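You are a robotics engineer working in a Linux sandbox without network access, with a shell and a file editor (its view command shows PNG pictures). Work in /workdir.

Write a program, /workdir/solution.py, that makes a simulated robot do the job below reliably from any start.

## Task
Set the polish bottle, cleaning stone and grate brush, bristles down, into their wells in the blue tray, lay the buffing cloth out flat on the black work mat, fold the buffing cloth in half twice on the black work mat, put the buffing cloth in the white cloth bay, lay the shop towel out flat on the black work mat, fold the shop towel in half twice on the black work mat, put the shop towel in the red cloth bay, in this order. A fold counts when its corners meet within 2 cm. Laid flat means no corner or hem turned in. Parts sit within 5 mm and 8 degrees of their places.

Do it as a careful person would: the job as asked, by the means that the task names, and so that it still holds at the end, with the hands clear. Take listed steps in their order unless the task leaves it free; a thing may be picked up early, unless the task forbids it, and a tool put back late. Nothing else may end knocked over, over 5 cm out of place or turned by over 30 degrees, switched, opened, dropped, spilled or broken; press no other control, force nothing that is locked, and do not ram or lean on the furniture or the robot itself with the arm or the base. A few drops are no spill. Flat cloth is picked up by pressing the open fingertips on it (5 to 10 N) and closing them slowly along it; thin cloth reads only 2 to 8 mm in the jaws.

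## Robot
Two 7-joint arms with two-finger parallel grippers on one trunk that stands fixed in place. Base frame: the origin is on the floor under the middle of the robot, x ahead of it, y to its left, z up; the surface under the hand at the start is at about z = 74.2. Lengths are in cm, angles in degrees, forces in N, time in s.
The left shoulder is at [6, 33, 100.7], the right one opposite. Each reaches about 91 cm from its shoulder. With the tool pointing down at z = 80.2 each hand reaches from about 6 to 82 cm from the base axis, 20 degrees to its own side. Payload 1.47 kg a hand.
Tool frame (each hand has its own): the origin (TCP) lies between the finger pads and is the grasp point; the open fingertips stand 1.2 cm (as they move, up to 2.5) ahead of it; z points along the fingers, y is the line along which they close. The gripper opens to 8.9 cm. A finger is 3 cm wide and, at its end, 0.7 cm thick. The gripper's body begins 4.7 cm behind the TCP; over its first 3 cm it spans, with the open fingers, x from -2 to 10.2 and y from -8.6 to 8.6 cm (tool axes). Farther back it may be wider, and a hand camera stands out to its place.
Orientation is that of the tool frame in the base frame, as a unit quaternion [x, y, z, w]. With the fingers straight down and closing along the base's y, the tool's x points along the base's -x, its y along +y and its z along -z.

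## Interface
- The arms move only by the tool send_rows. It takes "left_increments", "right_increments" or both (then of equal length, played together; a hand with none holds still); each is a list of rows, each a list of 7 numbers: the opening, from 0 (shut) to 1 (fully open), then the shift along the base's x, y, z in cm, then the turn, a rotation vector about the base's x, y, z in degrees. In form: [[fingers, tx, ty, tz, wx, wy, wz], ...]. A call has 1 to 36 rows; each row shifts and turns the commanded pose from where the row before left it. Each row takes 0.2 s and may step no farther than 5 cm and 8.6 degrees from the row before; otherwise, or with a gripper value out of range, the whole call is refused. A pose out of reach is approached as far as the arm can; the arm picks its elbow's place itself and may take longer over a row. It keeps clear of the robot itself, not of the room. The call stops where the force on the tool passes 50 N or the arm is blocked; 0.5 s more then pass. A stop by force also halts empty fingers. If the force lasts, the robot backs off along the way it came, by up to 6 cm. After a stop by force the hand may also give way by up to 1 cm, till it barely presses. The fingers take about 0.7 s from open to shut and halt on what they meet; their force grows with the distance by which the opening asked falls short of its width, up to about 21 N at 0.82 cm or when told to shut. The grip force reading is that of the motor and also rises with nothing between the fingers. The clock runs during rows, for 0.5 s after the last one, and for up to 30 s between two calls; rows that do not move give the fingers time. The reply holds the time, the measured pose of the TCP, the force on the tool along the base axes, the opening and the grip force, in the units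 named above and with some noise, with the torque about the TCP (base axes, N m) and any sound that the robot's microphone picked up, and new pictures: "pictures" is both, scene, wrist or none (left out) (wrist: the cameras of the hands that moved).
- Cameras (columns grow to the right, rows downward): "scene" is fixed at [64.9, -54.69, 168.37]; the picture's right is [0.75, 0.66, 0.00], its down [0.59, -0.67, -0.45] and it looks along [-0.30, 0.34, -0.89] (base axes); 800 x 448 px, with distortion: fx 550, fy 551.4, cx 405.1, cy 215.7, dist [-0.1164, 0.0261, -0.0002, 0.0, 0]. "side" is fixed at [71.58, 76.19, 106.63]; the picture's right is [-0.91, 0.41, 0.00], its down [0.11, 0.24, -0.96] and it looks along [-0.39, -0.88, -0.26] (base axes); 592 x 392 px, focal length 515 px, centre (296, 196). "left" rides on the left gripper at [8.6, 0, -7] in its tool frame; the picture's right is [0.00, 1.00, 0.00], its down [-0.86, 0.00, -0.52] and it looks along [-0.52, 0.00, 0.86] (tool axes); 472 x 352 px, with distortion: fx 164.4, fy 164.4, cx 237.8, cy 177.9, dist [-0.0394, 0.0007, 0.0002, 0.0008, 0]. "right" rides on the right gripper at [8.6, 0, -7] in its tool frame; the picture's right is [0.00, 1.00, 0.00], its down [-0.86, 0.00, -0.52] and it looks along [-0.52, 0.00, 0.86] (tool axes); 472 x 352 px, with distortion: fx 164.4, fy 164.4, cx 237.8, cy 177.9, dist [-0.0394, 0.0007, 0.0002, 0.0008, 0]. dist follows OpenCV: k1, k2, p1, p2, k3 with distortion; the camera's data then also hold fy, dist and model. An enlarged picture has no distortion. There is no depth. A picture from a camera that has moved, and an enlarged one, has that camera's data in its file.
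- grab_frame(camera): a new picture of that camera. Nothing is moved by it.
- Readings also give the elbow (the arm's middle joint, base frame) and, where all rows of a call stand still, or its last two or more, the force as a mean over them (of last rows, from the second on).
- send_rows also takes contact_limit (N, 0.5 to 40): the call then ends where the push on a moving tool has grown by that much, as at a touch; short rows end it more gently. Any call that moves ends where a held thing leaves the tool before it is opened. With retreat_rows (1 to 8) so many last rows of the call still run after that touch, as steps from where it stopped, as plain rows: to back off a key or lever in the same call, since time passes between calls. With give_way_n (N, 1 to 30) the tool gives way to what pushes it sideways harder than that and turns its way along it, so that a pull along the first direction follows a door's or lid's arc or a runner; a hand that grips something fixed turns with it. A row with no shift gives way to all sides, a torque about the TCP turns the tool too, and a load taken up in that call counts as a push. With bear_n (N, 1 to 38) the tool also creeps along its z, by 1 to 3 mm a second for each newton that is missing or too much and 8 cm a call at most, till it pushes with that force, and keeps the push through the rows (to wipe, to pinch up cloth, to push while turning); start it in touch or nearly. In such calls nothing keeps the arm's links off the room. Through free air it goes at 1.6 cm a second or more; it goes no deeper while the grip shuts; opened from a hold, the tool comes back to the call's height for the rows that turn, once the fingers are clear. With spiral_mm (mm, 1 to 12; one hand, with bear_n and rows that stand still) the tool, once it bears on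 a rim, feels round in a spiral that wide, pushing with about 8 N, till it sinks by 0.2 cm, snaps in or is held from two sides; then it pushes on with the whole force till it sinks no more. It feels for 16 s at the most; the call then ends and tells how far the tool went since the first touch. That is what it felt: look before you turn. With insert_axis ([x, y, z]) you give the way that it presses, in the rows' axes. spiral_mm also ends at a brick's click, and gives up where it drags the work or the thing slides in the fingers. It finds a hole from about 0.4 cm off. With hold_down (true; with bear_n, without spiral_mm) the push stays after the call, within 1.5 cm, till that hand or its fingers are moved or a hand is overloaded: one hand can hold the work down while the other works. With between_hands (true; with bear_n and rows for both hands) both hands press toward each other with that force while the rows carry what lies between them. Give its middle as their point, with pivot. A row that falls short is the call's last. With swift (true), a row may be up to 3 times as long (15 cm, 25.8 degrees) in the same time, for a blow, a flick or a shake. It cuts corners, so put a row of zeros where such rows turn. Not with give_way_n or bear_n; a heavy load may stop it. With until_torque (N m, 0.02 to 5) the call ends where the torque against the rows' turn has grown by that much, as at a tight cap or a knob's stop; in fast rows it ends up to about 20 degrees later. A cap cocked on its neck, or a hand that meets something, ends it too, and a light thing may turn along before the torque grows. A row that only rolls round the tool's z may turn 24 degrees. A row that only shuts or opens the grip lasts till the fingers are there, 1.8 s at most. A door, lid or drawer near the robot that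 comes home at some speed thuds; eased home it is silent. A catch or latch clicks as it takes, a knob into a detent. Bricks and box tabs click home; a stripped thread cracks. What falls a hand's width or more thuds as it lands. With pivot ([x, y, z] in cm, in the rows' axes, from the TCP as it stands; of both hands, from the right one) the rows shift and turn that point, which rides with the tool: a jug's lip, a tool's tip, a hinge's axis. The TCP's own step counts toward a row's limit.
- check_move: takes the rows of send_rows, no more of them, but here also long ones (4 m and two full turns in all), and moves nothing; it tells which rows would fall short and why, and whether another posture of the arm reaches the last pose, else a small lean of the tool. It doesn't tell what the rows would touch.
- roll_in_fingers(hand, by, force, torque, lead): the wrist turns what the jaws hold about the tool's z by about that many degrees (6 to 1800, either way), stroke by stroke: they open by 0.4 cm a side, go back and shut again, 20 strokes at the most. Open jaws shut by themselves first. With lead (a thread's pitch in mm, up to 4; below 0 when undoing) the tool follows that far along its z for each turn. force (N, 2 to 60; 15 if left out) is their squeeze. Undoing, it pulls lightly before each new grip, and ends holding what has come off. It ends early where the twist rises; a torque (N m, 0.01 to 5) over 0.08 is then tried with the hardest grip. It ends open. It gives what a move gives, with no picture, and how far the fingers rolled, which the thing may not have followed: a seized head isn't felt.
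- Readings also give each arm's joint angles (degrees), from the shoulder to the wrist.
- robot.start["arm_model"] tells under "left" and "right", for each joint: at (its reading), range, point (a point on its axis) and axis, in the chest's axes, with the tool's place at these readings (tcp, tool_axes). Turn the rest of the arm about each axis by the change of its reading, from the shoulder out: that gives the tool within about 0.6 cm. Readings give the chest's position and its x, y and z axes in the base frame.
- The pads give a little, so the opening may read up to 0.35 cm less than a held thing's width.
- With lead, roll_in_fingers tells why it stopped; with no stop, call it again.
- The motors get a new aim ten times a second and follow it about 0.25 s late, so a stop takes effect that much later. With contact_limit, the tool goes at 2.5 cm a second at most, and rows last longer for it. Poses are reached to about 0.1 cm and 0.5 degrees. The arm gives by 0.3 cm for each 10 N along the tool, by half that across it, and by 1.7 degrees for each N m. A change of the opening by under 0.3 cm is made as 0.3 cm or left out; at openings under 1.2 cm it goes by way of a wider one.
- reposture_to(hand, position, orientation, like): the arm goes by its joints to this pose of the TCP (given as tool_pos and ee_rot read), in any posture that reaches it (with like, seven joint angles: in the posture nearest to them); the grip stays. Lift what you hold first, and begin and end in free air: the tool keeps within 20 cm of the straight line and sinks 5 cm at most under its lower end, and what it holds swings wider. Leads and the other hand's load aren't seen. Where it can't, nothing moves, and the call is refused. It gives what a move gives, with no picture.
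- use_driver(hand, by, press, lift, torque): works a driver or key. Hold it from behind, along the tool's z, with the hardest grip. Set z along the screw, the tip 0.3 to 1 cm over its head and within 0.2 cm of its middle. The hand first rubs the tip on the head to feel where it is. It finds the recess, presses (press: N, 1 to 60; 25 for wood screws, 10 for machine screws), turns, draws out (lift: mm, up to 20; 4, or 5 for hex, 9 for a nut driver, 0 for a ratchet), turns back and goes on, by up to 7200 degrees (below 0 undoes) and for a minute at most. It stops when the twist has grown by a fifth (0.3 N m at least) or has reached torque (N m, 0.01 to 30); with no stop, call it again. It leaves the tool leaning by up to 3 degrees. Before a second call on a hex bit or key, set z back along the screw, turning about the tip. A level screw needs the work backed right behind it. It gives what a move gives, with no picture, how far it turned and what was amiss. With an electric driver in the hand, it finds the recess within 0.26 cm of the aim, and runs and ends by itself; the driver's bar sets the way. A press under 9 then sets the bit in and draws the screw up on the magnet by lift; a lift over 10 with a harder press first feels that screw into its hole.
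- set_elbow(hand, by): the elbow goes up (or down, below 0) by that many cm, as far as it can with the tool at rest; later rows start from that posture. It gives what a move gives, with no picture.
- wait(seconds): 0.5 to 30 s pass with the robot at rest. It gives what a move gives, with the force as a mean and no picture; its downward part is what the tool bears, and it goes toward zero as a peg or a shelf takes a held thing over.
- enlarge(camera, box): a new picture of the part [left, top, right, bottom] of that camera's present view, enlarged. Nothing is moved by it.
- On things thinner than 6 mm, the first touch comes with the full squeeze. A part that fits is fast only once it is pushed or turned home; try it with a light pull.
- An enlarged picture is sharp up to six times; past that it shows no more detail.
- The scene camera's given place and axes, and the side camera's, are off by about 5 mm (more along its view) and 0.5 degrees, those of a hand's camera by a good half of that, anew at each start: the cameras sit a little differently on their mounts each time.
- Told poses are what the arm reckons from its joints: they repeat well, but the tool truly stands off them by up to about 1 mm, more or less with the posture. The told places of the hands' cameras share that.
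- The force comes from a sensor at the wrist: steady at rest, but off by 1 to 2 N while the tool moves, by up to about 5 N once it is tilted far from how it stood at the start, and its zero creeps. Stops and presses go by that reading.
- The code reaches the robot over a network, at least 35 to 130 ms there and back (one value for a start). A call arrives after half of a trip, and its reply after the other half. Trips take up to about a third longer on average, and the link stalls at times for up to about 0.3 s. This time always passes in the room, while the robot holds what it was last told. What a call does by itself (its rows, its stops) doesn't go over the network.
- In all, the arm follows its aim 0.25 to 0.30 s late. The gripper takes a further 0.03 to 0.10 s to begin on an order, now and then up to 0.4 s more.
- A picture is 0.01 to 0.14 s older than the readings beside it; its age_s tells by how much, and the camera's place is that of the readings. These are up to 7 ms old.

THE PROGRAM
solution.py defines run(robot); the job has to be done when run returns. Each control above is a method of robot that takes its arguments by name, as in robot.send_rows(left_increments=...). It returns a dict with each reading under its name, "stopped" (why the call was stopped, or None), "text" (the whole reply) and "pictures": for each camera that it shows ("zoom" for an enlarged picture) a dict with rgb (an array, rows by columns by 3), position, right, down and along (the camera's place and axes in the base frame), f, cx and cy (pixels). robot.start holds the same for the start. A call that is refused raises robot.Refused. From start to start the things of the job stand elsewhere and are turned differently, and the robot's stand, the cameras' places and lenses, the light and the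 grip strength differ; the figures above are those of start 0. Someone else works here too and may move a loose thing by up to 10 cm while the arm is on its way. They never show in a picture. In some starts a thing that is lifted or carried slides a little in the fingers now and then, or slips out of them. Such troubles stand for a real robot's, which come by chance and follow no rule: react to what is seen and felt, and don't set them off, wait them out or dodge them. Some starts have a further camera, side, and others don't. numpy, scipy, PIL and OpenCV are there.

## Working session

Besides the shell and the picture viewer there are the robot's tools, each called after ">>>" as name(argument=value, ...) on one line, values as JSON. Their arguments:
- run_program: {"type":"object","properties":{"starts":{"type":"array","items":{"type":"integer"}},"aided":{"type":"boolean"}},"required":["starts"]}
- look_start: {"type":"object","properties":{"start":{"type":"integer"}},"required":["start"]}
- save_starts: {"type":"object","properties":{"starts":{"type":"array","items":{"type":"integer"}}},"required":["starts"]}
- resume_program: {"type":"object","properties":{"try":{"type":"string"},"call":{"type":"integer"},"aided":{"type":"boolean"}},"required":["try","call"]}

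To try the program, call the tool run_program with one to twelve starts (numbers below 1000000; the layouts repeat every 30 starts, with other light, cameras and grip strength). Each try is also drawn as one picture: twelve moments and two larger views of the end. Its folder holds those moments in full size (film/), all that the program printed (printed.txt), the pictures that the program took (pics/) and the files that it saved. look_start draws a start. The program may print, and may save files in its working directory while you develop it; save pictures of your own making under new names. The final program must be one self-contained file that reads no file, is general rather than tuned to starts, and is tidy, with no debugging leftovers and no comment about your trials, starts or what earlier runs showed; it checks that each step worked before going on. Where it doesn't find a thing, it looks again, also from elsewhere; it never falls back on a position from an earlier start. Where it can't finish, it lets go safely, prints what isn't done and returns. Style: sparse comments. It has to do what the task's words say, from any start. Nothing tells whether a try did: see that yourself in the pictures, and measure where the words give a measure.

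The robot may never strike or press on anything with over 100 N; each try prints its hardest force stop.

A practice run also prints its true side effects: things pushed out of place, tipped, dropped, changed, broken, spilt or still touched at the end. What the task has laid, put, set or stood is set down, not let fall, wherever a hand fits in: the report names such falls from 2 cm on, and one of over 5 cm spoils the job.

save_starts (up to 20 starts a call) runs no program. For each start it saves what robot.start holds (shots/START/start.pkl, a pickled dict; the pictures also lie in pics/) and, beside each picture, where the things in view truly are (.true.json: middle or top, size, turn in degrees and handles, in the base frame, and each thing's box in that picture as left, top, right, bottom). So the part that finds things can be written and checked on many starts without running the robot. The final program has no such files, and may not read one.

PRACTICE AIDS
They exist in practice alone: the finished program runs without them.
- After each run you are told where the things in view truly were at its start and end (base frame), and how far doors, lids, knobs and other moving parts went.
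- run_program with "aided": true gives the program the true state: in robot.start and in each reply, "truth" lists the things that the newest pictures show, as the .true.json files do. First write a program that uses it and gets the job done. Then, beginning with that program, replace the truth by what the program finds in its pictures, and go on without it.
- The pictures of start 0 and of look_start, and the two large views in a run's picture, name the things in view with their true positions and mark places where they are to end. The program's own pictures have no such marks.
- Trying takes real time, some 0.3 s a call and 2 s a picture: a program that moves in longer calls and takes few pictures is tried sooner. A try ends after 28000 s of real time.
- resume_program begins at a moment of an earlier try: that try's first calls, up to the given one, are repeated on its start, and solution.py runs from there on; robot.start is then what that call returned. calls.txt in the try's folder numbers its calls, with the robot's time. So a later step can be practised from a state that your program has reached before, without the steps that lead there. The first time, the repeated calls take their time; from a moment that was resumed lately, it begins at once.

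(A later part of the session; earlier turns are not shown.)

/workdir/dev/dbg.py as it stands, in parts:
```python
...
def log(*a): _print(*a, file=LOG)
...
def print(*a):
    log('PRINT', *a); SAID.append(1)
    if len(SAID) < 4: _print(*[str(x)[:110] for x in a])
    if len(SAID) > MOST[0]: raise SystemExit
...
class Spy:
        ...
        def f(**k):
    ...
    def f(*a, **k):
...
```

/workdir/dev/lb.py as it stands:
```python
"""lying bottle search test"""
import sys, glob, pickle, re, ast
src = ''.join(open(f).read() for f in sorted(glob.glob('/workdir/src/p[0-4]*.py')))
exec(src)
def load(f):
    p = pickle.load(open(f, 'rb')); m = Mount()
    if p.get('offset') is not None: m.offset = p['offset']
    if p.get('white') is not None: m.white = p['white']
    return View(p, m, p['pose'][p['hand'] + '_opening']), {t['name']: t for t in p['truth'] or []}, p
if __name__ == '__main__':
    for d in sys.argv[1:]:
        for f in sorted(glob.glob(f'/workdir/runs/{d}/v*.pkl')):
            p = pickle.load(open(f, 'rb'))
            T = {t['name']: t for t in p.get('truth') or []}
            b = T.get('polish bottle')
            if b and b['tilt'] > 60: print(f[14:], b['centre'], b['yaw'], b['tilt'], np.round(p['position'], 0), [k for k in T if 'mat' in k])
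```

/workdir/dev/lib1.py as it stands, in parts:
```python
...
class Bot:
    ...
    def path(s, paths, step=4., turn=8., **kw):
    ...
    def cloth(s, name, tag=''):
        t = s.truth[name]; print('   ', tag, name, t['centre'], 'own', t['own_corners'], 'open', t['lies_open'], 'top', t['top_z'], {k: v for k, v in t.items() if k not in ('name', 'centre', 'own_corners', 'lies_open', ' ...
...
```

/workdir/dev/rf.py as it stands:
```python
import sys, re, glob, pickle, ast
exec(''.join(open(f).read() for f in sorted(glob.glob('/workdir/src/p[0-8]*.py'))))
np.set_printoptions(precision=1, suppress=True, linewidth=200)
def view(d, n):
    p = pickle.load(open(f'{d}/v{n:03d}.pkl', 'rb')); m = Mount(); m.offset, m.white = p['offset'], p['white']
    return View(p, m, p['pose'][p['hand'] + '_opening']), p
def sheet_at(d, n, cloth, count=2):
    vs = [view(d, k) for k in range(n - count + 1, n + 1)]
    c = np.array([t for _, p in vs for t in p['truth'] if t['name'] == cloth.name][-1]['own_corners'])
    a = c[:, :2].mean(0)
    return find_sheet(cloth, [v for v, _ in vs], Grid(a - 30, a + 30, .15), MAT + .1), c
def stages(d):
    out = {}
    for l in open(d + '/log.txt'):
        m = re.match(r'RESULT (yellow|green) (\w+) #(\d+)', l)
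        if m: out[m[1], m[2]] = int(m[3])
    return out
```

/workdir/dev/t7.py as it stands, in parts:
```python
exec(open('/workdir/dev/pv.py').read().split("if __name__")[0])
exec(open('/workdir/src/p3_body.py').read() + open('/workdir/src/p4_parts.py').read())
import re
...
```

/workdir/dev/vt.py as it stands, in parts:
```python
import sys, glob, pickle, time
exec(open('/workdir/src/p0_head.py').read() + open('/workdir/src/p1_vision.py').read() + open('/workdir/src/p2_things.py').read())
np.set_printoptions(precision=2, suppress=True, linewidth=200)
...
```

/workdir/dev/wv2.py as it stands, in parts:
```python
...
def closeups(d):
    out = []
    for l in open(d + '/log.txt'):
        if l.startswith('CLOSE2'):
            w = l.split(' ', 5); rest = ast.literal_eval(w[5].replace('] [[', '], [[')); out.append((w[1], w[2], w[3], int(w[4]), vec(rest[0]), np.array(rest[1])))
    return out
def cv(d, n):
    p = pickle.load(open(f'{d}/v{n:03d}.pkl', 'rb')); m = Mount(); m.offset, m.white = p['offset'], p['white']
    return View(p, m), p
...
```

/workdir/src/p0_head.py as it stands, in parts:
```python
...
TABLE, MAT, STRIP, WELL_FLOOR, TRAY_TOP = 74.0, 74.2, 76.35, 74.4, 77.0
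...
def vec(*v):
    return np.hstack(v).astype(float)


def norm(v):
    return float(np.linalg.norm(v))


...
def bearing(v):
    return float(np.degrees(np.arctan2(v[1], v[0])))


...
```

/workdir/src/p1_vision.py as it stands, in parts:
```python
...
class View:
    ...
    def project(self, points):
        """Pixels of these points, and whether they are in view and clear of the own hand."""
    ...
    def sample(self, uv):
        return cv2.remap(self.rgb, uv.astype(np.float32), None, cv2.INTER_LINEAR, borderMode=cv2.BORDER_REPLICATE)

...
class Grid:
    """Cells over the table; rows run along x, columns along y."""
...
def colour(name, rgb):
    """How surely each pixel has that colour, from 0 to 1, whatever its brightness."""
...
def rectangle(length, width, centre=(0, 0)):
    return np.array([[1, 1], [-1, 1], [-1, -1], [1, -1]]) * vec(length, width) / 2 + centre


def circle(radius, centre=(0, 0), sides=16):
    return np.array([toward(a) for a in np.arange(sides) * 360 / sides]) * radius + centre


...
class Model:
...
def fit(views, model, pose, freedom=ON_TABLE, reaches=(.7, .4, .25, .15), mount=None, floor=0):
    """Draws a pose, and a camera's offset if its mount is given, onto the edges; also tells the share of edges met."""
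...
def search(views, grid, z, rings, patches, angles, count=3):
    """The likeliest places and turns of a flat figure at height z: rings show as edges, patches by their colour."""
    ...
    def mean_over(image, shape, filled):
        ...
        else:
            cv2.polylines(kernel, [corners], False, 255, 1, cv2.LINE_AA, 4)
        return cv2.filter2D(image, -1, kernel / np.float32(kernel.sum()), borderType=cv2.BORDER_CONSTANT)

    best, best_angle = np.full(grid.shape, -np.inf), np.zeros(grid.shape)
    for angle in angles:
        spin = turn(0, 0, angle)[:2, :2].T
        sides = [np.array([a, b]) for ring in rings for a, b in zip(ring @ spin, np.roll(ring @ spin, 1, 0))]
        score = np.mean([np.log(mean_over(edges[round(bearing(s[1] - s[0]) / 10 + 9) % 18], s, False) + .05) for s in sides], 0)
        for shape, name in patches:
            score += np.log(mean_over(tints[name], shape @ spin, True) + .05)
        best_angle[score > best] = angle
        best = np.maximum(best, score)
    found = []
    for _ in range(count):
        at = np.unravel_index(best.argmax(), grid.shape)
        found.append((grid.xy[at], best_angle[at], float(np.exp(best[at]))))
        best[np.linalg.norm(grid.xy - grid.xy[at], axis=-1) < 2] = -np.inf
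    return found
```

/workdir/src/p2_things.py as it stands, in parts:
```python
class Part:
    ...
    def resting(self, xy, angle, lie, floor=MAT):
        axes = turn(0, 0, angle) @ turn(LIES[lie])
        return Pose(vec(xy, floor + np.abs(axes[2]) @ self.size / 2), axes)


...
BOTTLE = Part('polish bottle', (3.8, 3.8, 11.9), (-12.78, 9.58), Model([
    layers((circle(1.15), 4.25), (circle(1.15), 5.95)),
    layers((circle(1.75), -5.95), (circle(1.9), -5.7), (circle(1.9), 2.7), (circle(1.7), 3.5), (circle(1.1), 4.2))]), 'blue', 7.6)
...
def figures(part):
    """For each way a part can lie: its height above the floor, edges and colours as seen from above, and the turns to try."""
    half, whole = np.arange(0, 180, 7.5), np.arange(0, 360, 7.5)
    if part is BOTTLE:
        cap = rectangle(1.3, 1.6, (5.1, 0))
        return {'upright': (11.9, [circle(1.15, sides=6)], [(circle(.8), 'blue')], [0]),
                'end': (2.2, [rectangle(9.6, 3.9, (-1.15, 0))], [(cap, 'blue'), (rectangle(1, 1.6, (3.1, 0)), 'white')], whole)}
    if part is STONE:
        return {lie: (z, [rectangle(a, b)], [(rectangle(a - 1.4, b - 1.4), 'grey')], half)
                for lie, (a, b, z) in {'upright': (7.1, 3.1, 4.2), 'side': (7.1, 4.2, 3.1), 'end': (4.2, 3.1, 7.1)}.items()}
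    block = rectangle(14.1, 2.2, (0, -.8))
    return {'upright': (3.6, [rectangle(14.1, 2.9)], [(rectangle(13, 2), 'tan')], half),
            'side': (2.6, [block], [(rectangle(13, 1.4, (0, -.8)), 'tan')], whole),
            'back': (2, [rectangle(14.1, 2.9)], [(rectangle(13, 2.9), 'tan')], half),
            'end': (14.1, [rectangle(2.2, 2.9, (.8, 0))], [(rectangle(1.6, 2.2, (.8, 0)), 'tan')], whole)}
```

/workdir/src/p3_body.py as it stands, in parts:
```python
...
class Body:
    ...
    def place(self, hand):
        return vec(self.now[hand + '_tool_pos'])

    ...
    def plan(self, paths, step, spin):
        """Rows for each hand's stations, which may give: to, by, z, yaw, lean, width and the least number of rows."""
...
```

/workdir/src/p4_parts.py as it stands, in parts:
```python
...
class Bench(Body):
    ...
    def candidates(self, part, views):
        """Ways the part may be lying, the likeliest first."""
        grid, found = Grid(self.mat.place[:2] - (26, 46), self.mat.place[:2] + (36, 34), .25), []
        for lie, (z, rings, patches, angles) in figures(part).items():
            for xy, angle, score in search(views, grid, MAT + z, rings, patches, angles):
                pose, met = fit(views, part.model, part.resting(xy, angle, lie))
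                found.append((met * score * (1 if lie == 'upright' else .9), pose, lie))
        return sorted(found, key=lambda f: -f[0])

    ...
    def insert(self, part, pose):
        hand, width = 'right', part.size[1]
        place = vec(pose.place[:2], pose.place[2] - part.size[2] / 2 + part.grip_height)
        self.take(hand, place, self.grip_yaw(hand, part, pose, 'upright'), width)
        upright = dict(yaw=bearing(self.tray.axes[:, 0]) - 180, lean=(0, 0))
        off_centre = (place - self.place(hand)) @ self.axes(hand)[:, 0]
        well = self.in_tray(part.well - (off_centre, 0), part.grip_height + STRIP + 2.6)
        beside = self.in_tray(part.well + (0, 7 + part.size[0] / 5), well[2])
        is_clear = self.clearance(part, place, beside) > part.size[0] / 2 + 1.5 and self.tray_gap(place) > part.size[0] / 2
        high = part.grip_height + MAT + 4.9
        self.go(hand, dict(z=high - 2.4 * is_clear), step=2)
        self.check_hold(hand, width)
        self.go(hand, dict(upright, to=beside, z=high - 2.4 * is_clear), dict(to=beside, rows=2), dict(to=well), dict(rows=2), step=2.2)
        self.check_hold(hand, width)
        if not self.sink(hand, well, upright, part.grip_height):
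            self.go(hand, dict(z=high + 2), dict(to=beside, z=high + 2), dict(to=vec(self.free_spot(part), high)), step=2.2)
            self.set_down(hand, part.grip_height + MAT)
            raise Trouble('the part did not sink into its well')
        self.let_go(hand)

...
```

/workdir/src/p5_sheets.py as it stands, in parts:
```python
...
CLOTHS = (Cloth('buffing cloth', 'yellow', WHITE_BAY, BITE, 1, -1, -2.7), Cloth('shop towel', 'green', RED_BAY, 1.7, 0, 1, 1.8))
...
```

View /workdir/view/m.png

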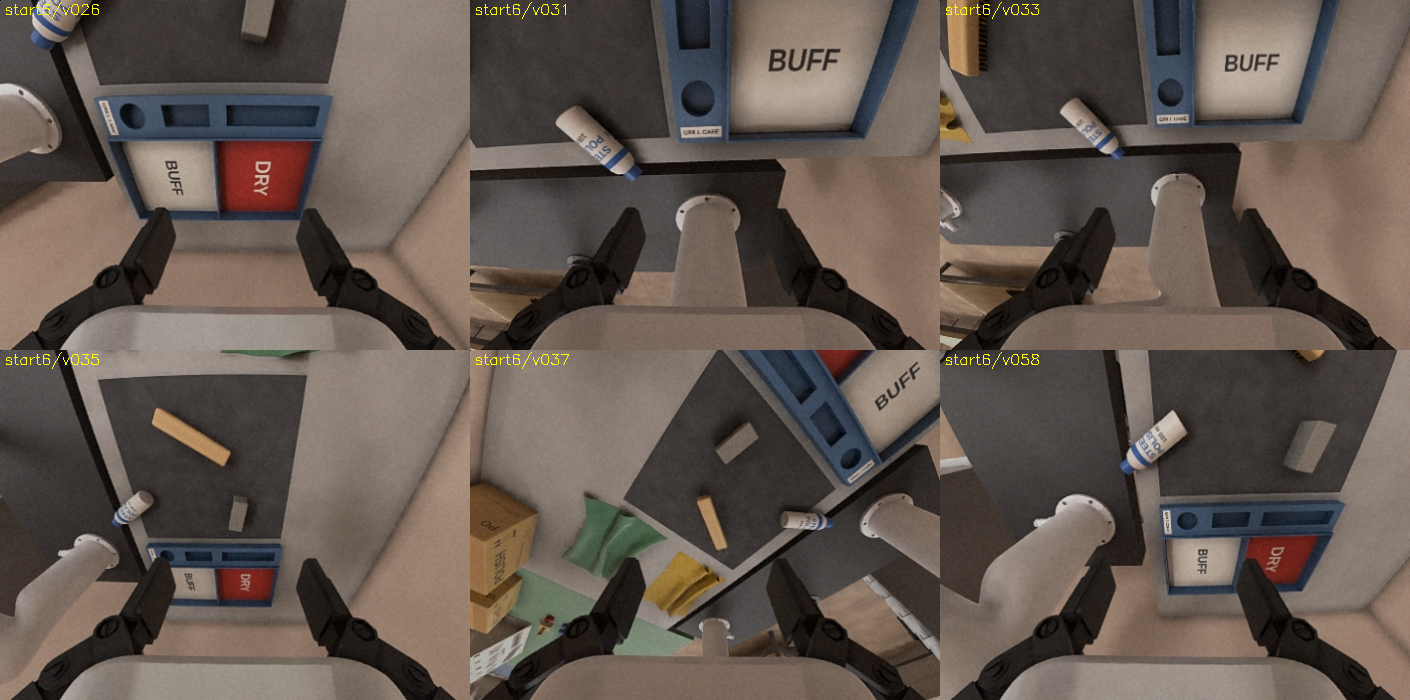

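```bash
cd /workdir; cat > /tmp/t.py <<'F'
import sys; sys.path.insert(0, '/workdir/dev'); sys.argv = sys.argv[:1]
import lb; from lb import *
sets = [('104_start6', [31]), ('104_start6', [33]), ('104_start6', [35, 37]), ('104_start6', [39]), ('104_start6', [41, 43]), ('104_start6', [45]), ('104_start6', [56]), ('104_start6', [58]),
        ('050_start2', [21]), ('050_start2', [23]), ('050_start9', [40]), ('050_start9', [71]), ('050_start9', [82]), ('050_start9', [84]), ('052_start14', [166]), ('052_start14', [168]), ('052_start14', [220])]
half, whole = np.arange(0, 180, 7.5), np.arange(0, 360, 7.5)
cap = rectangle(1.3, 1.6, (5.1, 0))
def line(a, b): return np.array([a, b], float)
V = {'old': (2.2, [rectangle(9.6, 3.9, (-1.15, 0))], [(cap, 'blue'), (rectangle(1, 1.6, (3.1, 0)), 'white')], whole),
     'long': (2.0, [line((-5.9, 1.9), (2.7, 1.9)), line((-5.9, -1.9), (2.7, -1.9))], [(cap, 'blue'), (rectangle(5, 2.4, (-3, 0)), 'white')], whole),
     'body': (2.0, [rectangle(9.6, 3.9, (-1.15, 0))], [(cap, 'blue'), (rectangle(5, 2.4, (-3, 0)), 'white')], whole),
     'long2': (2.0, [line((-5.9, 2), (2.7, 2)), line((-5.9, -2), (2.7, -2))], [(cap, 'blue'), (rectangle(2.4, 2.4, (-4.2, 0)), 'white'), (rectangle(.8, 2, (3.4, 0)), 'white')], whole)}
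for d, ks in sets:
    L = [load(f'/workdir/runs/{d}/v{k:03d}.pkl') for k in ks]; views = [l[0] for l in L]; T = L[0][1]
    c = vec(T['polish bottle']['centre']); m = vec((T.get('black work mat') or {'centre': (45, -6)}).get('centre', (45, -6))[:2])
    grid = Grid(m - (26, 46), m + (36, 34), .25); out = []
    for name, (z, rings, patches, angles) in V.items():
        found = []
        for xy, angle, score in search(views, grid, MAT + z, rings, patches, angles, 6):
            pose, met = fit(views, BOTTLE.model, BOTTLE.resting(xy, angle, 'end')); found.append((met * score, score, met, norm(pose.place[:2] - c[:2]) < 1.5))
        good = [(i, f) for i, f in enumerate(found) if f[3]]; bad = max([f[0] for f in found if not f[3]], default=0)
        out.append(f'{name} ' + (f'#{good[0][0]} {max(g[1][0] for g in good):.2f} m{max(g[1][2] for g in good):.2f}' if good else '--          ') + f' bad {bad:.2f}')
    print(d, ks, c, '|', ' | '.join(out), flush=True)
F
time python3 /tmp/t.py
```

```text
104_start6 [31] [ 22.  -18.8  76. ] | old --           bad 0.09 | long --           bad 0.18 | body --           bad 0.12 | long2 --           bad 0.16
104_start6 [33] [ 22.  -18.8  76. ] | old --           bad 0.11 | long --           bad 0.20 | body --           bad 0.13 | long2 --           bad 0.21
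104_start6 [35, 37] [ 22.  -18.8  76. ] | old --           bad 0.13 | long --           bad 0.17 | body --           bad 0.14 | long2 --           bad 0.12
104_start6 [39] [ 22.  -18.8  76. ] | old --           bad 0.14 | long --           bad 0.19 | body --           bad 0.15 | long2 --           bad 0.18
104_start6 [41, 43] [ 22.  -18.8  76. ] | old --           bad 0.09 | long --           bad 0.14 | body --           bad 0.12 | long2 --           bad 0.12
104_start6 [45] [ 22.  -18.8  76. ] | old --           bad 0.39 | long --           bad 0.50 | body --           bad 0.37 | long2 --           bad 0.42
104_start6 [56] [ 22.  -18.8  76. ] | old --           bad 0.12 | long --           bad 0.19 | body --           bad 0.14 | long2 --           bad 0.17
104_start6 [58] [ 22.  -18.8  76. ] | old --           bad 0.13 | long --           bad 0.21 | body --           bad 0.14 | long2 --           bad 0.20
050_start2 [21] [44.5 27.  75.9] | old --           bad 0.09 | long --           bad 0.13 | body --           bad 0.13 | long2 --           bad 0.16
050_start2 [23] [44.5 27.  75.9] | old --           bad 0.09 | long --           bad 0.16 | body --           bad 0.10 | long2 --           bad 0.14
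050_start9 [40] [44.6 25.3 76. ] | old --           bad 0.12 | long --           bad 0.16 | body --           bad 0.11 | long2 --           bad 0.14
050_start9 [71] [37.2 14.3 76.1] | old --           bad 0.10 | long --           bad 0.17 | body --           bad 0.12 | long2 --           bad 0.17
050_start9 [82] [32.4  9.5 76.1] | old #0 0.07 m0.39 bad 0.03 | long #1 0.19 m0.62 bad 0.12 | body #0 0.10 m0.62 bad 0.04 | long2 #0 0.25 m0.62 bad 0.13
050_start9 [84] [32.4  9.5 76.1] | old --           bad 0.11 | long #0 0.27 m0.54 bad 0.12 | body #2 0.14 m0.54 bad 0.11 | long2 #0 0.30 m0.54 bad 0.15
052_start14 [166] [ 42.5 -26.4  78.1] | old #1 0.15 m0.52 bad 0.09 | long #0 0.27 m0.52 bad 0.18 | body #1 0.15 m0.52 bad 0.09 | long2 #0 0.34 m0.49 bad 0.11
052_start14 [168] [ 42.5 -26.4  78.1] | old --           bad 0.15 | long --           bad 0.25 | body --           bad 0.16 | long2 #0 0.32 m0.53 bad 0.15
052_start14 [220] [ 40.9 -31.   78. ] | old --           bad 0.12 | long --           bad 0.13 | body --           bad 0.11 | long2 #0 0.22 m0.54 bad 0.12
real	1m23.068s
user	1m23.007s
sys	0m0.248s
```

```bash
cd /workdir; cat > /tmp/t2.py <<'F'
import sys; sys.path.insert(0, '/workdir/dev'); sys.argv = sys.argv[:1]
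import lb; from lb import *
tiles = []
for d, k in [('104_start6', 31), ('104_start6', 35), ('104_start6', 58), ('050_start2', 21), ('050_start9', 71), ('050_start9', 84)]:
    v, T, p = load(f'/workdir/runs/{d}/v{k:03d}.pkl'); c = vec(T['polish bottle']['centre'])
    g = Grid(c[:2] - 9, c[:2] + 9, .08); rgb, seen = v.plan(g, MAT + 2)
    a = np.clip(rgb / rgb.max() * 255 * 1.1, 0, 255).astype(np.uint8) * seen[..., None]
    m = np.dstack([colour('white', rgb), colour('white', rgb), colour('blue', rgb)]) * 255
    tiles.append(np.vstack([a, m.astype(np.uint8)])); print(v.mount.white, T['polish bottle'])
cv2.imwrite('/workdir/view/m.png', np.hstack(tiles)[..., ::-1])
F
python3 /tmp/t2.py | cut -c1-250
```

```text
[1.0926714 1.        0.9418524] {'name': 'polish bottle', 'centre': [22.0, -18.8, 76.0], 'size': [3.8, 3.8, 11.9], 'yaw': 131.0, 'tilt': 92, 'foot_top_z': [73.4, 78.6]}
[1.0926714 1.        0.9418524] {'name': 'polish bottle', 'centre': [22.0, -18.8, 76.0], 'size': [3.8, 3.8, 11.9], 'yaw': 131.0, 'tilt': 92, 'foot_top_z': [73.4, 78.6]}
[1.0926714 1.        0.9418524] {'name': 'polish bottle', 'centre': [22.0, -18.8, 76.0], 'size': [3.8, 3.8, 11.9], 'yaw': 131.0, 'tilt': 92, 'foot_top_z': [73.4, 78.6]}
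[1.1062477 1.        0.9614183] {'name': 'polish bottle', 'centre': [44.5, 27.0, 75.9], 'size': [3.8, 3.8, 11.9], 'yaw': 49.0, 'tilt': 90, 'foot_top_z': [73.6, 78.2]}
[1.0620772 1.        0.962998 ] {'name': 'polish bottle', 'centre': [37.2, 14.3, 76.1], 'size': [3.8, 3.8, 11.9], 'yaw': -63.0, 'tilt': 90, 'foot_top_z': [73.8, 78.4]}
[1.0620772 1.        0.962998 ] {'name': 'polish bottle', 'centre': [32.4, 9.5, 76.1], 'size': [3.8, 3.8, 11.9], 'yaw': 145.0, 'tilt': 90, 'foot_top_z': [74.0, 78.2]}
```

View /workdir/view/m.png

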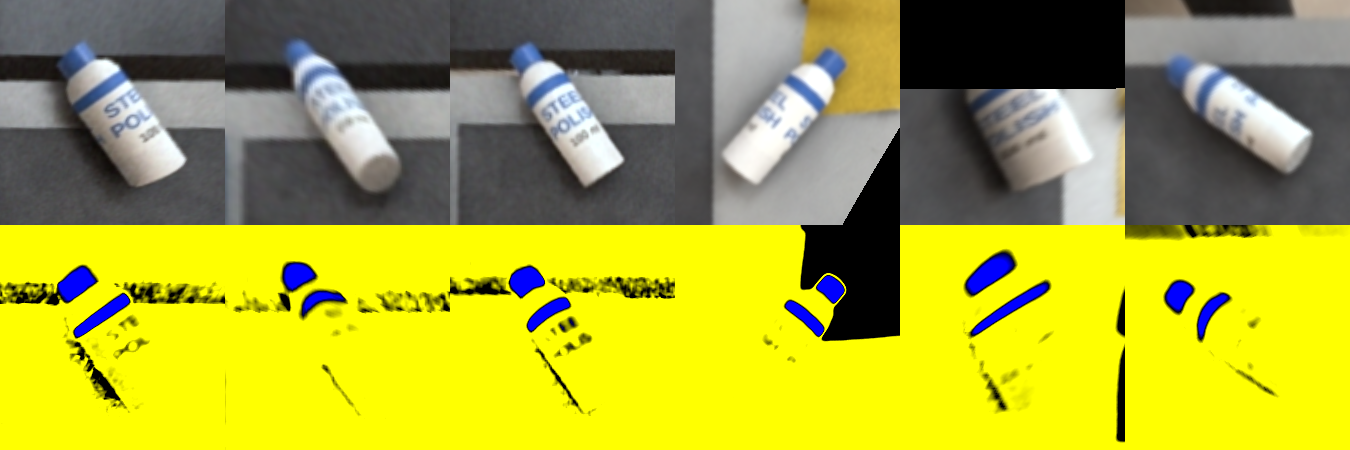

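```bash
cd /workdir; python3 - <<'F'
s = open('src/p1_vision.py').read()
s = s.replace("""        score = np.mean([np.log(mean_over(edges[round(bearing(s[1] - s[0]) / 10 + 9) % 18], s, False) + .05) for s in sides], 0)
""", """        score = np.mean([np.log(mean_over(edges[round(bearing(s[1] - s[0]) / 10 + 9) % 18], s, False) + .05) for s in sides] or [-.7], 0)
""").replace("            score += np.log(mean_over(tints[name], shape @ spin, True) + .05)", "            score = score + np.log(mean_over(tints[name], shape @ spin, True) + .05)")
open('src/p1_vision.py', 'w').write(s)
s = open('/tmp/t.py').read()
a, b = s.index("V = {"), s.index("for d, ks in sets")
s = s[:a] + """V = {n: (z, [], [(cap, 'blue'), (rectangle(.6, 1.6, (3.6, 0)), 'white'), (rectangle(.5, 2.4, (x, 0)), 'blue'), (rectangle(6, 2.4, (-2, 0)), 'white')], whole) for n, z, x in (('a', 3.3, 2.4), ('b', 3.3, 2.1))}
""" + s[b:].replace("'end'))", "'end'), reaches=(1.2, .7, .4, .25, .15))").replace("angles, 6)", "angles, 4)")
open('/tmp/t.py', 'w').write(s)
F
time python3 /tmp/t.py
```

```text
104_start6 [31] [ 22.  -18.8  76. ] | a #0 0.09 m0.54 bad 0.06 | b #0 0.09 m0.54 bad 0.06
104_start6 [33] [ 22.  -18.8  76. ] | a #1 0.07 m0.59 bad 0.05 | b #2 0.07 m0.58 bad 0.05
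104_start6 [35, 37] [ 22.  -18.8  76. ] | a --           bad 0.06 | b --           bad 0.06
104_start6 [39] [ 22.  -18.8  76. ] | a --           bad 0.04 | b --           bad 0.03
104_start6 [41, 43] [ 22.  -18.8  76. ] | a #0 0.08 m0.42 bad 0.05 | b #0 0.06 m0.42 bad 0.05
104_start6 [45] [ 22.  -18.8  76. ] | a --           bad 0.04 | b --           bad 0.04
104_start6 [56] [ 22.  -18.8  76. ] | a --           bad 0.10 | b --           bad 0.09
104_start6 [58] [ 22.  -18.8  76. ] | a --           bad 0.09 | b --           bad 0.08
050_start2 [21] [44.5 27.  75.9] | a --           bad 0.05 | b --           bad 0.05
050_start2 [23] [44.5 27.  75.9] | a --           bad 0.06 | b --           bad 0.05
050_start9 [40] [44.6 25.3 76. ] | a --           bad 0.05 | b --           bad 0.05
050_start9 [71] [37.2 14.3 76.1] | a --           bad 0.05 | b --           bad 0.05
050_start9 [82] [32.4  9.5 76.1] | a #0 0.08 m0.46 bad 0.03 | b #0 0.09 m0.66 bad 0.02
050_start9 [84] [32.4  9.5 76.1] | a #0 0.30 m0.76 bad 0.09 | b #0 0.25 m0.76 bad 0.07
052_start14 [166] [ 42.5 -26.4  78.1] | a #0 0.09 m0.44 bad 0.07 | b #0 0.16 m0.50 bad 0.08
052_start14 [168] [ 42.5 -26.4  78.1] | a --           bad 0.07 | b #1 0.09 m0.49 bad 0.08
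052_start14 [220] [ 40.9 -31.   78. ] | a #0 0.12 m0.49 bad 0.07 | b #0 0.16 m0.48 bad 0.10
real	0m30.950s
user	0m30.939s
sys	0m0.176s
```

```bash
cd /workdir; cat > /tmp/t2.py <<'F'
import sys; sys.path.insert(0, '/workdir/dev'); sys.argv = sys.argv[:1]
import lb; from lb import *
cap = rectangle(1.3, 1.6, (5.1, 0)); whole = np.arange(0, 360, 7.5)
for d, k in [('104_start6', 58), ('050_start2', 21)]:
    v, T, p = load(f'/workdir/runs/{d}/v{k:03d}.pkl'); c = vec(T['polish bottle']['centre']); print(T['black work mat'])
    g = Grid(c[:2] - 12, c[:2] + 12, .25)
    for xy, angle, score in search([v], g, MAT + 3.3, [], [(cap, 'blue'), (rectangle(.6, 1.6, (3.6, 0)), 'white'), (rectangle(.5, 2.4, (2.2, 0)), 'blue'), (rectangle(6, 2.4, (-2, 0)), 'white')], whole, 2):
        pose, met = fit([v], BOTTLE.model, BOTTLE.resting(xy, angle, 'end'), reaches=(1.2, .7, .4, .25, .15)); print(c, xy, angle, score, pose.place, met)
F
python3 /tmp/t2.py | cut -c1-250
```

```text
{'name': 'black work mat', 'top': [40.6, -11.1, 74.2], 'size': [33.6, 36.0], 'yaw': -90.0}
[ 22.  -18.8  76. ] [ 22.25 -19.05] 210.0 0.4741476987201236 [ 21.9772808  -18.78658066  76.10000065] 0.7653728709009158
[ 22.  -18.8  76. ] [ 21.  -17.3] 232.5 0.276712444817247 [ 20.67770195 -17.31027226  76.1000001 ] 0.37589279074559195
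{'name': 'black work mat', 'top': [45.6, 3.9, 74.2], 'size': [33.6, 36.0], 'yaw': -90.0}
[44.5 27.  75.9] [44.5  26.75] 135.0 0.41096708437994245 [44.50177848 27.00542918 76.10000201] 0.7374471209015214
[44.5 27.  75.9] [45.5 28.5] 165.0 0.20376285924604293 [45.03979013 28.12378287 76.10000049] 0.2209141492283304
```

```bash
cd /workdir; python3 - <<'F'
s = open('/tmp/t.py').read()
s = s.replace("vec((T.get('black work mat') or {'centre': (45, -6)}).get('centre', (45, -6))[:2])", "vec(T['black work mat']['top'][:2])")
s = s.replace("for d, ks in sets", "V['old'] = (2.2, [rectangle(9.6, 3.9, (-1.15, 0))], [(cap, 'blue'), (rectangle(1, 1.6, (3.1, 0)), 'white')], whole)\nfor d, ks in sets")
open('/tmp/t.py', 'w').write(s)
F
time python3 /tmp/t.py
```

```text
104_start6 [31] [ 22.  -18.8  76. ] | a #0 0.27 m0.62 bad 0.11 | b #0 0.29 m0.59 bad 0.11 | old --           bad 0.12
104_start6 [33] [ 22.  -18.8  76. ] | a #0 0.23 m0.55 bad 0.10 | b #0 0.41 m0.85 bad 0.11 | old --           bad 0.12
104_start6 [35, 37] [ 22.  -18.8  76. ] | a #0 0.22 m0.75 bad 0.08 | b #0 0.15 m0.75 bad 0.08 | old --           bad 0.12
104_start6 [39] [ 22.  -18.8  76. ] | a --           bad 0.04 | b --           bad 0.03 | old --           bad 0.13
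104_start6 [41, 43] [ 22.  -18.8  76. ] | a #0 0.14 m0.45 bad 0.11 | b #1 0.10 m0.45 bad 0.11 | old --           bad 0.16
104_start6 [45] [ 22.  -18.8  76. ] | a --           bad 0.04 | b --           bad 0.04 | old --           bad 0.37
104_start6 [56] [ 22.  -18.8  76. ] | a #0 0.34 m0.70 bad 0.12 | b #0 0.31 m0.71 bad 0.11 | old --           bad 0.12
104_start6 [58] [ 22.  -18.8  76. ] | a #0 0.35 m0.77 bad 0.10 | b #0 0.37 m0.77 bad 0.11 | old --           bad 0.13
050_start2 [21] [44.5 27.  75.9] | a #0 0.31 m0.74 bad 0.06 | b #0 0.34 m0.74 bad 0.05 | old #2 0.15 m0.73 bad 0.09
050_start2 [23] [44.5 27.  75.9] | a #0 0.08 m0.34 bad 0.06 | b #1 0.06 m0.32 bad 0.05 | old --           bad 0.09
050_start9 [40] [44.6 25.3 76. ] | a --           bad 0.05 | b --           bad 0.06 | old --           bad 0.14
050_start9 [71] [37.2 14.3 76.1] | a --           bad 0.05 | b --           bad 0.05 | old --           bad 0.12
050_start9 [82] [32.4  9.5 76.1] | a #0 0.12 m0.65 bad 0.03 | b #0 0.09 m0.66 bad 0.03 | old #0 0.12 m0.66 bad 0.03
050_start9 [84] [32.4  9.5 76.1] | a #0 0.29 m0.76 bad 0.07 | b #0 0.27 m0.76 bad 0.07 | old --           bad 0.11
052_start14 [166] [ 42.5 -26.4  78.1] | a #0 0.10 m0.47 bad 0.08 | b #0 0.12 m0.40 bad 0.08 | old #0 0.15 m0.50 bad 0.09
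052_start14 [168] [ 42.5 -26.4  78.1] | a --           bad 0.06 | b #1 0.09 m0.51 bad 0.07 | old --           bad 0.18
052_start14 [220] [ 40.9 -31.   78. ] | a #0 0.11 m0.49 bad 0.08 | b #0 0.16 m0.49 bad 0.09 | old --           bad 0.12
real	0m56.079s
user	0m55.945s
sys	0m0.236s
```

```bash
cd /workdir; python3 - <<'F'
s = open('src/p1_vision.py').read()
s = s.replace("or [-.7], 0)", "or [-.4], 0)")
open('src/p1_vision.py', 'w').write(s)
s = open('src/p2_things.py').read()
s = s.replace("""        cap = rectangle(1.3, 1.6, (5.1, 0))
""", """        stripes = [(rectangle(1.3, 1.6, (5.1, 0)), 'blue'), (rectangle(.6, 1.6, (3.6, 0)), 'white'),
                   (rectangle(.5, 2.4, (2.3, 0)), 'blue'), (rectangle(6, 2.4, (-2, 0)), 'white')]
""").replace("""[0]),
                'end': (2.2, [rectangle(9.6, 3.9, (-1.15, 0))], [(cap, 'blue'), (rectangle(1, 1.6, (3.1, 0)), 'white')], whole)}""", """[0]), 'end': (3.3, [], stripes, whole)}""")
open('src/p2_things.py', 'w').write(s)
s = open('src/p4_parts.py').read()
s = s.replace("self.mat.place[:2] - (26, 46)", "self.mat.place[:2] - (28, 46)")
s = s.replace("dict(to=well), dict(rows=2), step=2.2)", "dict(to=well), dict(rows=2),\n                step=1.2 if part is BOTTLE else 2.2)")
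open('src/p4_parts.py', 'w').write(s)
F
python3 dev/tb.py 104 yellow fold2,bay,square; echo; python3 dev/tb.py 104 green v,fold2,bay,square
```

```text
 0 fol(1,-10,12|3,0,10|-2,-3)1.6 bay(33,-26,-1|2,-16,0|6,-3)4.2 squ(5,-36,-1|-24,-23,0|-5,-8)3.6
 2 fol(-4,-1,14|0,12,8|-4,-19)3.2 bay(45,-25,-3|24,6,-2|12,2)5.2 squ(23,-29,-15|2,2,-14|-1,-3)4.0
 3 fol(-4,-3,13|0,4,5|-6,-2)1.4 bay(21,-22,-16|14,-7,-1|8,-5)3.4 squ(-8,-31,-3|-8,-15,-1|-13,-12)3.2
 4 fol(-3,1,14|4,8,10|-4,-3)1.6 bay(22,-7,-21|20,16,-21|6,10)3.3 squ(14,-12,-6|13,11,-6|-2,5)2.3
 6
 8 fol(-3,-10,12|4,4,4|-1,-6)1.8 bay(18,-21,0|7,-7,0|4,-7)2.8 squ(-7,-30,0|-17,-16,0|-20,-15)3.1
 9 fol(4,-3,13|4,10,4|-4,-6)1.8 bay(29,-35,-8|25,-7,-3|12,-8)4.6 squ(11,-37,0|6,-15,2|-9,-16)3.9
12 fol(1,-4,14|4,6,4|-3,0)1.5 bay(33,-39,-1|15,-3,0|3,-1)5.1 squ(5,-49,0|-12,-13,2|-17,-8)4.9
14 fol(-5,-4,16|3,5,8|-3,-2)1.7 bay(38,-8,-9|26,10,-8|9,10)4.0 squ(16,-12,-7|7,5,-7|-9,5)3.0
17 fol(7,-11,16|4,3,7|4,-8)2.1 bay(48,-26,-7|16,-8,-7|3,-9)5.5 squ(13,-39,2|-13,-20,2|-26,-21)4.3
18 fol(3,-8,15|7,5,10|-1,-4)1.7 bay(4,-25,-1|-9,-8,-1|-4,-4)2.5 squ(-20,-35,-1|-27,-16,-1|-11,-7)4.0
25 fol(-4,-5,13|6,-2,8|2,1)1.4 bay(23,-17,0|21,0,0|4,2)2.9 squ(1,-24,-4|-1,-7,-4|-16,-5)2.5

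 0 10,2.2 fol(-1,8,7|3,12,0|6,-6)1.9 bay(-9,-17,8|-9,-2,3|3,-9)2.1 squ(9,-21,6|8,-5,2|7,-10)2.4
 2 10,1.7 fol(-2,1,5|-9,18,-2|4,-1)2.4 bay(-12,-18,5|-14,7,0|-3,2)2.6 squ(0,-24,7|-14,7,2|-2,2)3.4
 3 6,2.2 fol(-3,0,5|-3,4,2|-5,3)0.6 bay(-1,-24,9|-1,-16,0|-9,2)2.8 squ(15,-28,6|15,-19,0|0,0)3.2
 4 10,2.7 fol(-3,-12,8|7,-7,0|-3,-2)1.5 bay(3,-34,10|10,-25,0|-14,-1)3.7 squ(20,-36,7|21,-26,0|-8,0)4.6
 6 10,1.7
 8 6,2.7 fol(-6,12,6|-2,8,-1|3,-4)1.8 bay(5,-20,7|-8,12,0|11,-14)3.5 squ(22,-25,5|0,15,3|20,-14)4.6
 9 10,2.2 fol(-8,2,6|-14,20,0|-3,-1)2.4 bay(-4,-25,7|-10,1,11|5,-4)2.7 squ(12,-30,6|-9,1,11|7,-4)3.8
12 10,1.7 fol(1,3,5|1,11,1|-5,1)1.2 bay(-8,-17,8|-14,1,4|-11,0)2.0 squ(10,-22,5|-4,-1,3|-3,-1)2.5
14 6,2.2 fol(-1,-5,5|-1,0,2|-7,3)1.0 bay(3,-30,9|3,-19,0|-18,1)3.8 squ(30,-42,0|15,-22,0|-14,1)6.2
17 10,2.7 fol(-8,6,5|-9,5,0|-5,2)1.1 bay(-23,-6,5|-46,25,0|-15,0)5.2 squ(-5,-11,5|-43,25,0|-13,0)5.3
18 10,1.7
25 6,2.7 fol(-6,-9,7|2,1,2|-3,3)1.4 fol(-1,-15,8|-1,-1,2|-10,12)2.9 bay(-10,-26,10|-2,-15,0|-17,6)3.3 squ(8,-30,7|11,-18,0|-12,6)4.1
```

```bash
cd /workdir; cat dev/cu2.py | head -50; grep -h CLOSE2 runs/104_start{0,2,3}/log.txt | cut -c1-150
```

```text
__name__ = 'x'; exec(open('/workdir/dev/wv2.py').read())
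ims = []
for s, tint, stage in [(2,'yellow','bay'),(11,'yellow','bay'),(12,'yellow','square'),(5,'yellow','square'),(15,'yellow','square'),(21,'yellow','square'),(2,'yellow','fold2'),(7,'yellow','fold1')]:
    d = f'/workdir/runs/098_start{s}'; c = [c for c in closeups(d) if c[0] == tint and c[1] == stage][0]; cloth = CLOTHS[0]
    v, p = cv(d, c[3]); g = Grid((-6, -6), (2.4, 2.4), .022)
    uv, seen = v.project(np.dstack([c[4] + g.xy @ c[5], np.full(g.shape, MAT + 1.3)])); rgb = v.sample(uv)
    im = np.ascontiguousarray(np.uint8(np.clip(rgb * 170 / np.median(rgb[:200, :200, 0]), 0, 255))[:, :, ::-1])
    T = np.array([t for t in p['truth'] if t['name'] == cloth.name][-1]['own_corners'])
    for k, t in enumerate(T):
        q = v.place + (t - v.place) * (MAT + 1.3 - v.place[2]) / (t[2] - v.place[2]); a = (np.linalg.solve(c[5].T, q[:2] - c[4]) + 6) / .022
        cv2.circle(im, (int(a[1]), int(a[0])), 4, [(255, 0, 0), (0, 0, 255), (0, 120, 0), (200, 0, 200)][k], 1)
    cv2.putText(im, f'{s} {stage}', (4, 14), 0, .5, (0, 0, 255), 1); ims.append(im)
cv2.imwrite('/workdir/view/m.png', np.vstack([np.hstack(ims[i:i + 4]) for i in range(0, len(ims), 4)]))
CLOSE2 yellow fold2 right 151 [28.11, 4.52] [[-0.992, 0.13], [0.109, 0.994]]
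CLOSE2 yellow bay right 184 [25.14, -36.94] [[-0.004, 1.0], [-1.0, -0.004]]
CLOSE2 yellow bay right 192 [25.14, -36.94] [[-0.004, 1.0], [-1.0, -0.004]]
CLOSE2 green fold2 right 304 [27.34, 4.4] [[-0.989, 0.145], [0.011, 1.0]]
CLOSE2 green bay right 334 [56.57, -38.32] [[-0.004, 1.0], [1.0, 0.004]]
CLOSE2 green bay right 342 [56.57, -38.32] [[-0.004, 1.0], [1.0, 0.004]]
CLOSE2 yellow fold2 right 207 [34.01, 21.27] [[-0.976, 0.218], [0.137, 0.991]]
CLOSE2 yellow bay right 235 [30.27, -22.16] [[0.002, 1.0], [-1.0, 0.002]]
CLOSE2 yellow bay right 243 [30.27, -22.16] [[0.002, 1.0], [-1.0, 0.002]]
CLOSE2 green fold2 right 353 [32.32, 19.94] [[-0.986, 0.168], [0.218, 0.976]]
CLOSE2 green bay right 381 [60.98, -21.05] [[0.002, 1.0], [1.0, -0.002]]
CLOSE2 green bay right 389 [60.98, -21.05] [[0.002, 1.0], [1.0, -0.002]]
CLOSE2 yellow fold2 right 167 [40.75, 15.22] [[-0.995, 0.096], [0.067, 0.998]]
CLOSE2 yellow bay right 199 [38.61, -27.48] [[0.0, 1.0], [-1.0, 0.0]]
CLOSE2 yellow bay right 207 [38.61, -27.48] [[0.0, 1.0], [-1.0, 0.0]]
CLOSE2 green fold2 right 360 [40.15, 15.62] [[-0.993, 0.114], [0.022, 1.0]]
CLOSE2 green bay right 388 [71.59, -28.17] [[0.0, 1.0], [1.0, -0.0]]
CLOSE2 green bay right 396 [71.59, -28.17] [[0.0, 1.0], [1.0, -0.0]]
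```

```bash
cd /workdir; cat dev/wv2.py | head -30; cat > dev/cu3.py <<'F'
"""cu3.py tint stage index dirs: close-ups in the corner's frame with the true corners"""
import sys; A = sys.argv[1:]; sys.argv = sys.argv[:1]
__name__ = 'x'; exec(open('/workdir/dev/wv2.py').read())
ims = []
for d in A[3:]:
    d = '/workdir/runs/' + d; c = [c for c in closeups(d) if c[0] == A[0] and c[1] == A[1]]
    if len(c) <= int(A[2]): continue
    c = c[int(A[2])]; cloth = CLOTHS[A[0] == 'green']
    v, p = cv(d, c[3]); g = Grid((-6, -6), (1.6, 1.6), .022)
    uv, seen = v.project(np.dstack([c[4] + g.xy @ c[5], np.full(g.shape, MAT + .8)])); rgb = v.sample(uv)
    im = np.ascontiguousarray(np.uint8(np.clip(rgb * 170 / np.median(rgb[:200, :200, 1]), 0, 255))[:, :, ::-1])
    T = np.array([t for t in p['truth'] if t['name'] == cloth.name][-1]['own_corners'])
    for k, t in enumerate(T):
        q = v.place + (t - v.place) * (MAT + .8 - v.place[2]) / (t[2] - v.place[2]); a = (np.linalg.solve(c[5].T, q[:2] - c[4]) + 6) / .022
        cv2.circle(im, (int(a[1]), int(a[0])), 4, [(255, 0, 0), (0, 0, 255), (0, 120, 0), (200, 0, 200)][k], 1)
    cv2.putText(im, d[14:], (4, 14), 0, .5, (0, 0, 255), 1); ims.append(im)
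while len(ims) % 4: ims.append(ims[0] * 0)
cv2.imwrite('/workdir/view/m.png', np.vstack([np.hstack(ims[i:i + 4]) for i in range(0, len(ims), 4)]))
F
python3 dev/cu3.py yellow bay 0 104_start{0,2,3,4,8,9,12,14}; cp view/m.png view/m2.png;  python3 dev/cu3.py green bay 0 104_start{0,2,3,4,8,9,12,14}
```

```text
exec(open('/workdir/dev/rf.py').read())
def closeups(d):
    out = []
    for l in open(d + '/log.txt'):
        if l.startswith('CLOSE2'):
            w = l.split(' ', 5); rest = ast.literal_eval(w[5].replace('] [[', '], [[')); out.append((w[1], w[2], w[3], int(w[4]), vec(rest[0]), np.array(rest[1])))
    return out
def cv(d, n):
    p = pickle.load(open(f'{d}/v{n:03d}.pkl', 'rb')); m = Mount(); m.offset, m.white = p['offset'], p['white']
    return View(p, m), p
if __name__ == '__main__':
  for s in (2, 5, 7):
    d = f'/workdir/runs/098_start{s}'; C = closeups(d)
    for cloth in CLOTHS:
        flats = [c for c in C if c[0] == cloth.tint and c[1] == 'flat'][-3:]; f1 = [c for c in C if c[0] == cloth.tint and c[1] == 'fold1'][0]
        w = Weave.__new__(Weave); w.cloth = cloth
        scene = w.mottle(cv(d, f1[3])[0], f1[4], f1[5], MAT + .3, -11, 1)
        res = []
        for k, c in enumerate(flats):
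            T = w.mottle(cv(d, c[3])[0], c[4], c[5], MAT + .1, -8, -4)
            for sym in range(8):
                t = np.ascontiguousarray(np.rot90(T.T if sym & 4 else T, sym & 3)); best = (0,)
                for a in (-6, -3, 0, 3, 6):
                    M = cv2.getRotationMatrix2D((39.5, 39.5), a, 1); tt = cv2.warpAffine(t, M, t.shape)
                    m = cv2.matchTemplate(scene, tt, cv2.TM_CCORR) / (tt ** 2).sum(); best = max(best, (float(m.max()), a, tuple(np.round(np.array(np.unravel_index(m.argmax(), m.shape)) * .05 - 11, 1).tolist())))
                res.append((round(best[0], 2), k, sym) + best[1:])
        print(s, cloth.tint, sorted(res)[::-1][:3])
```

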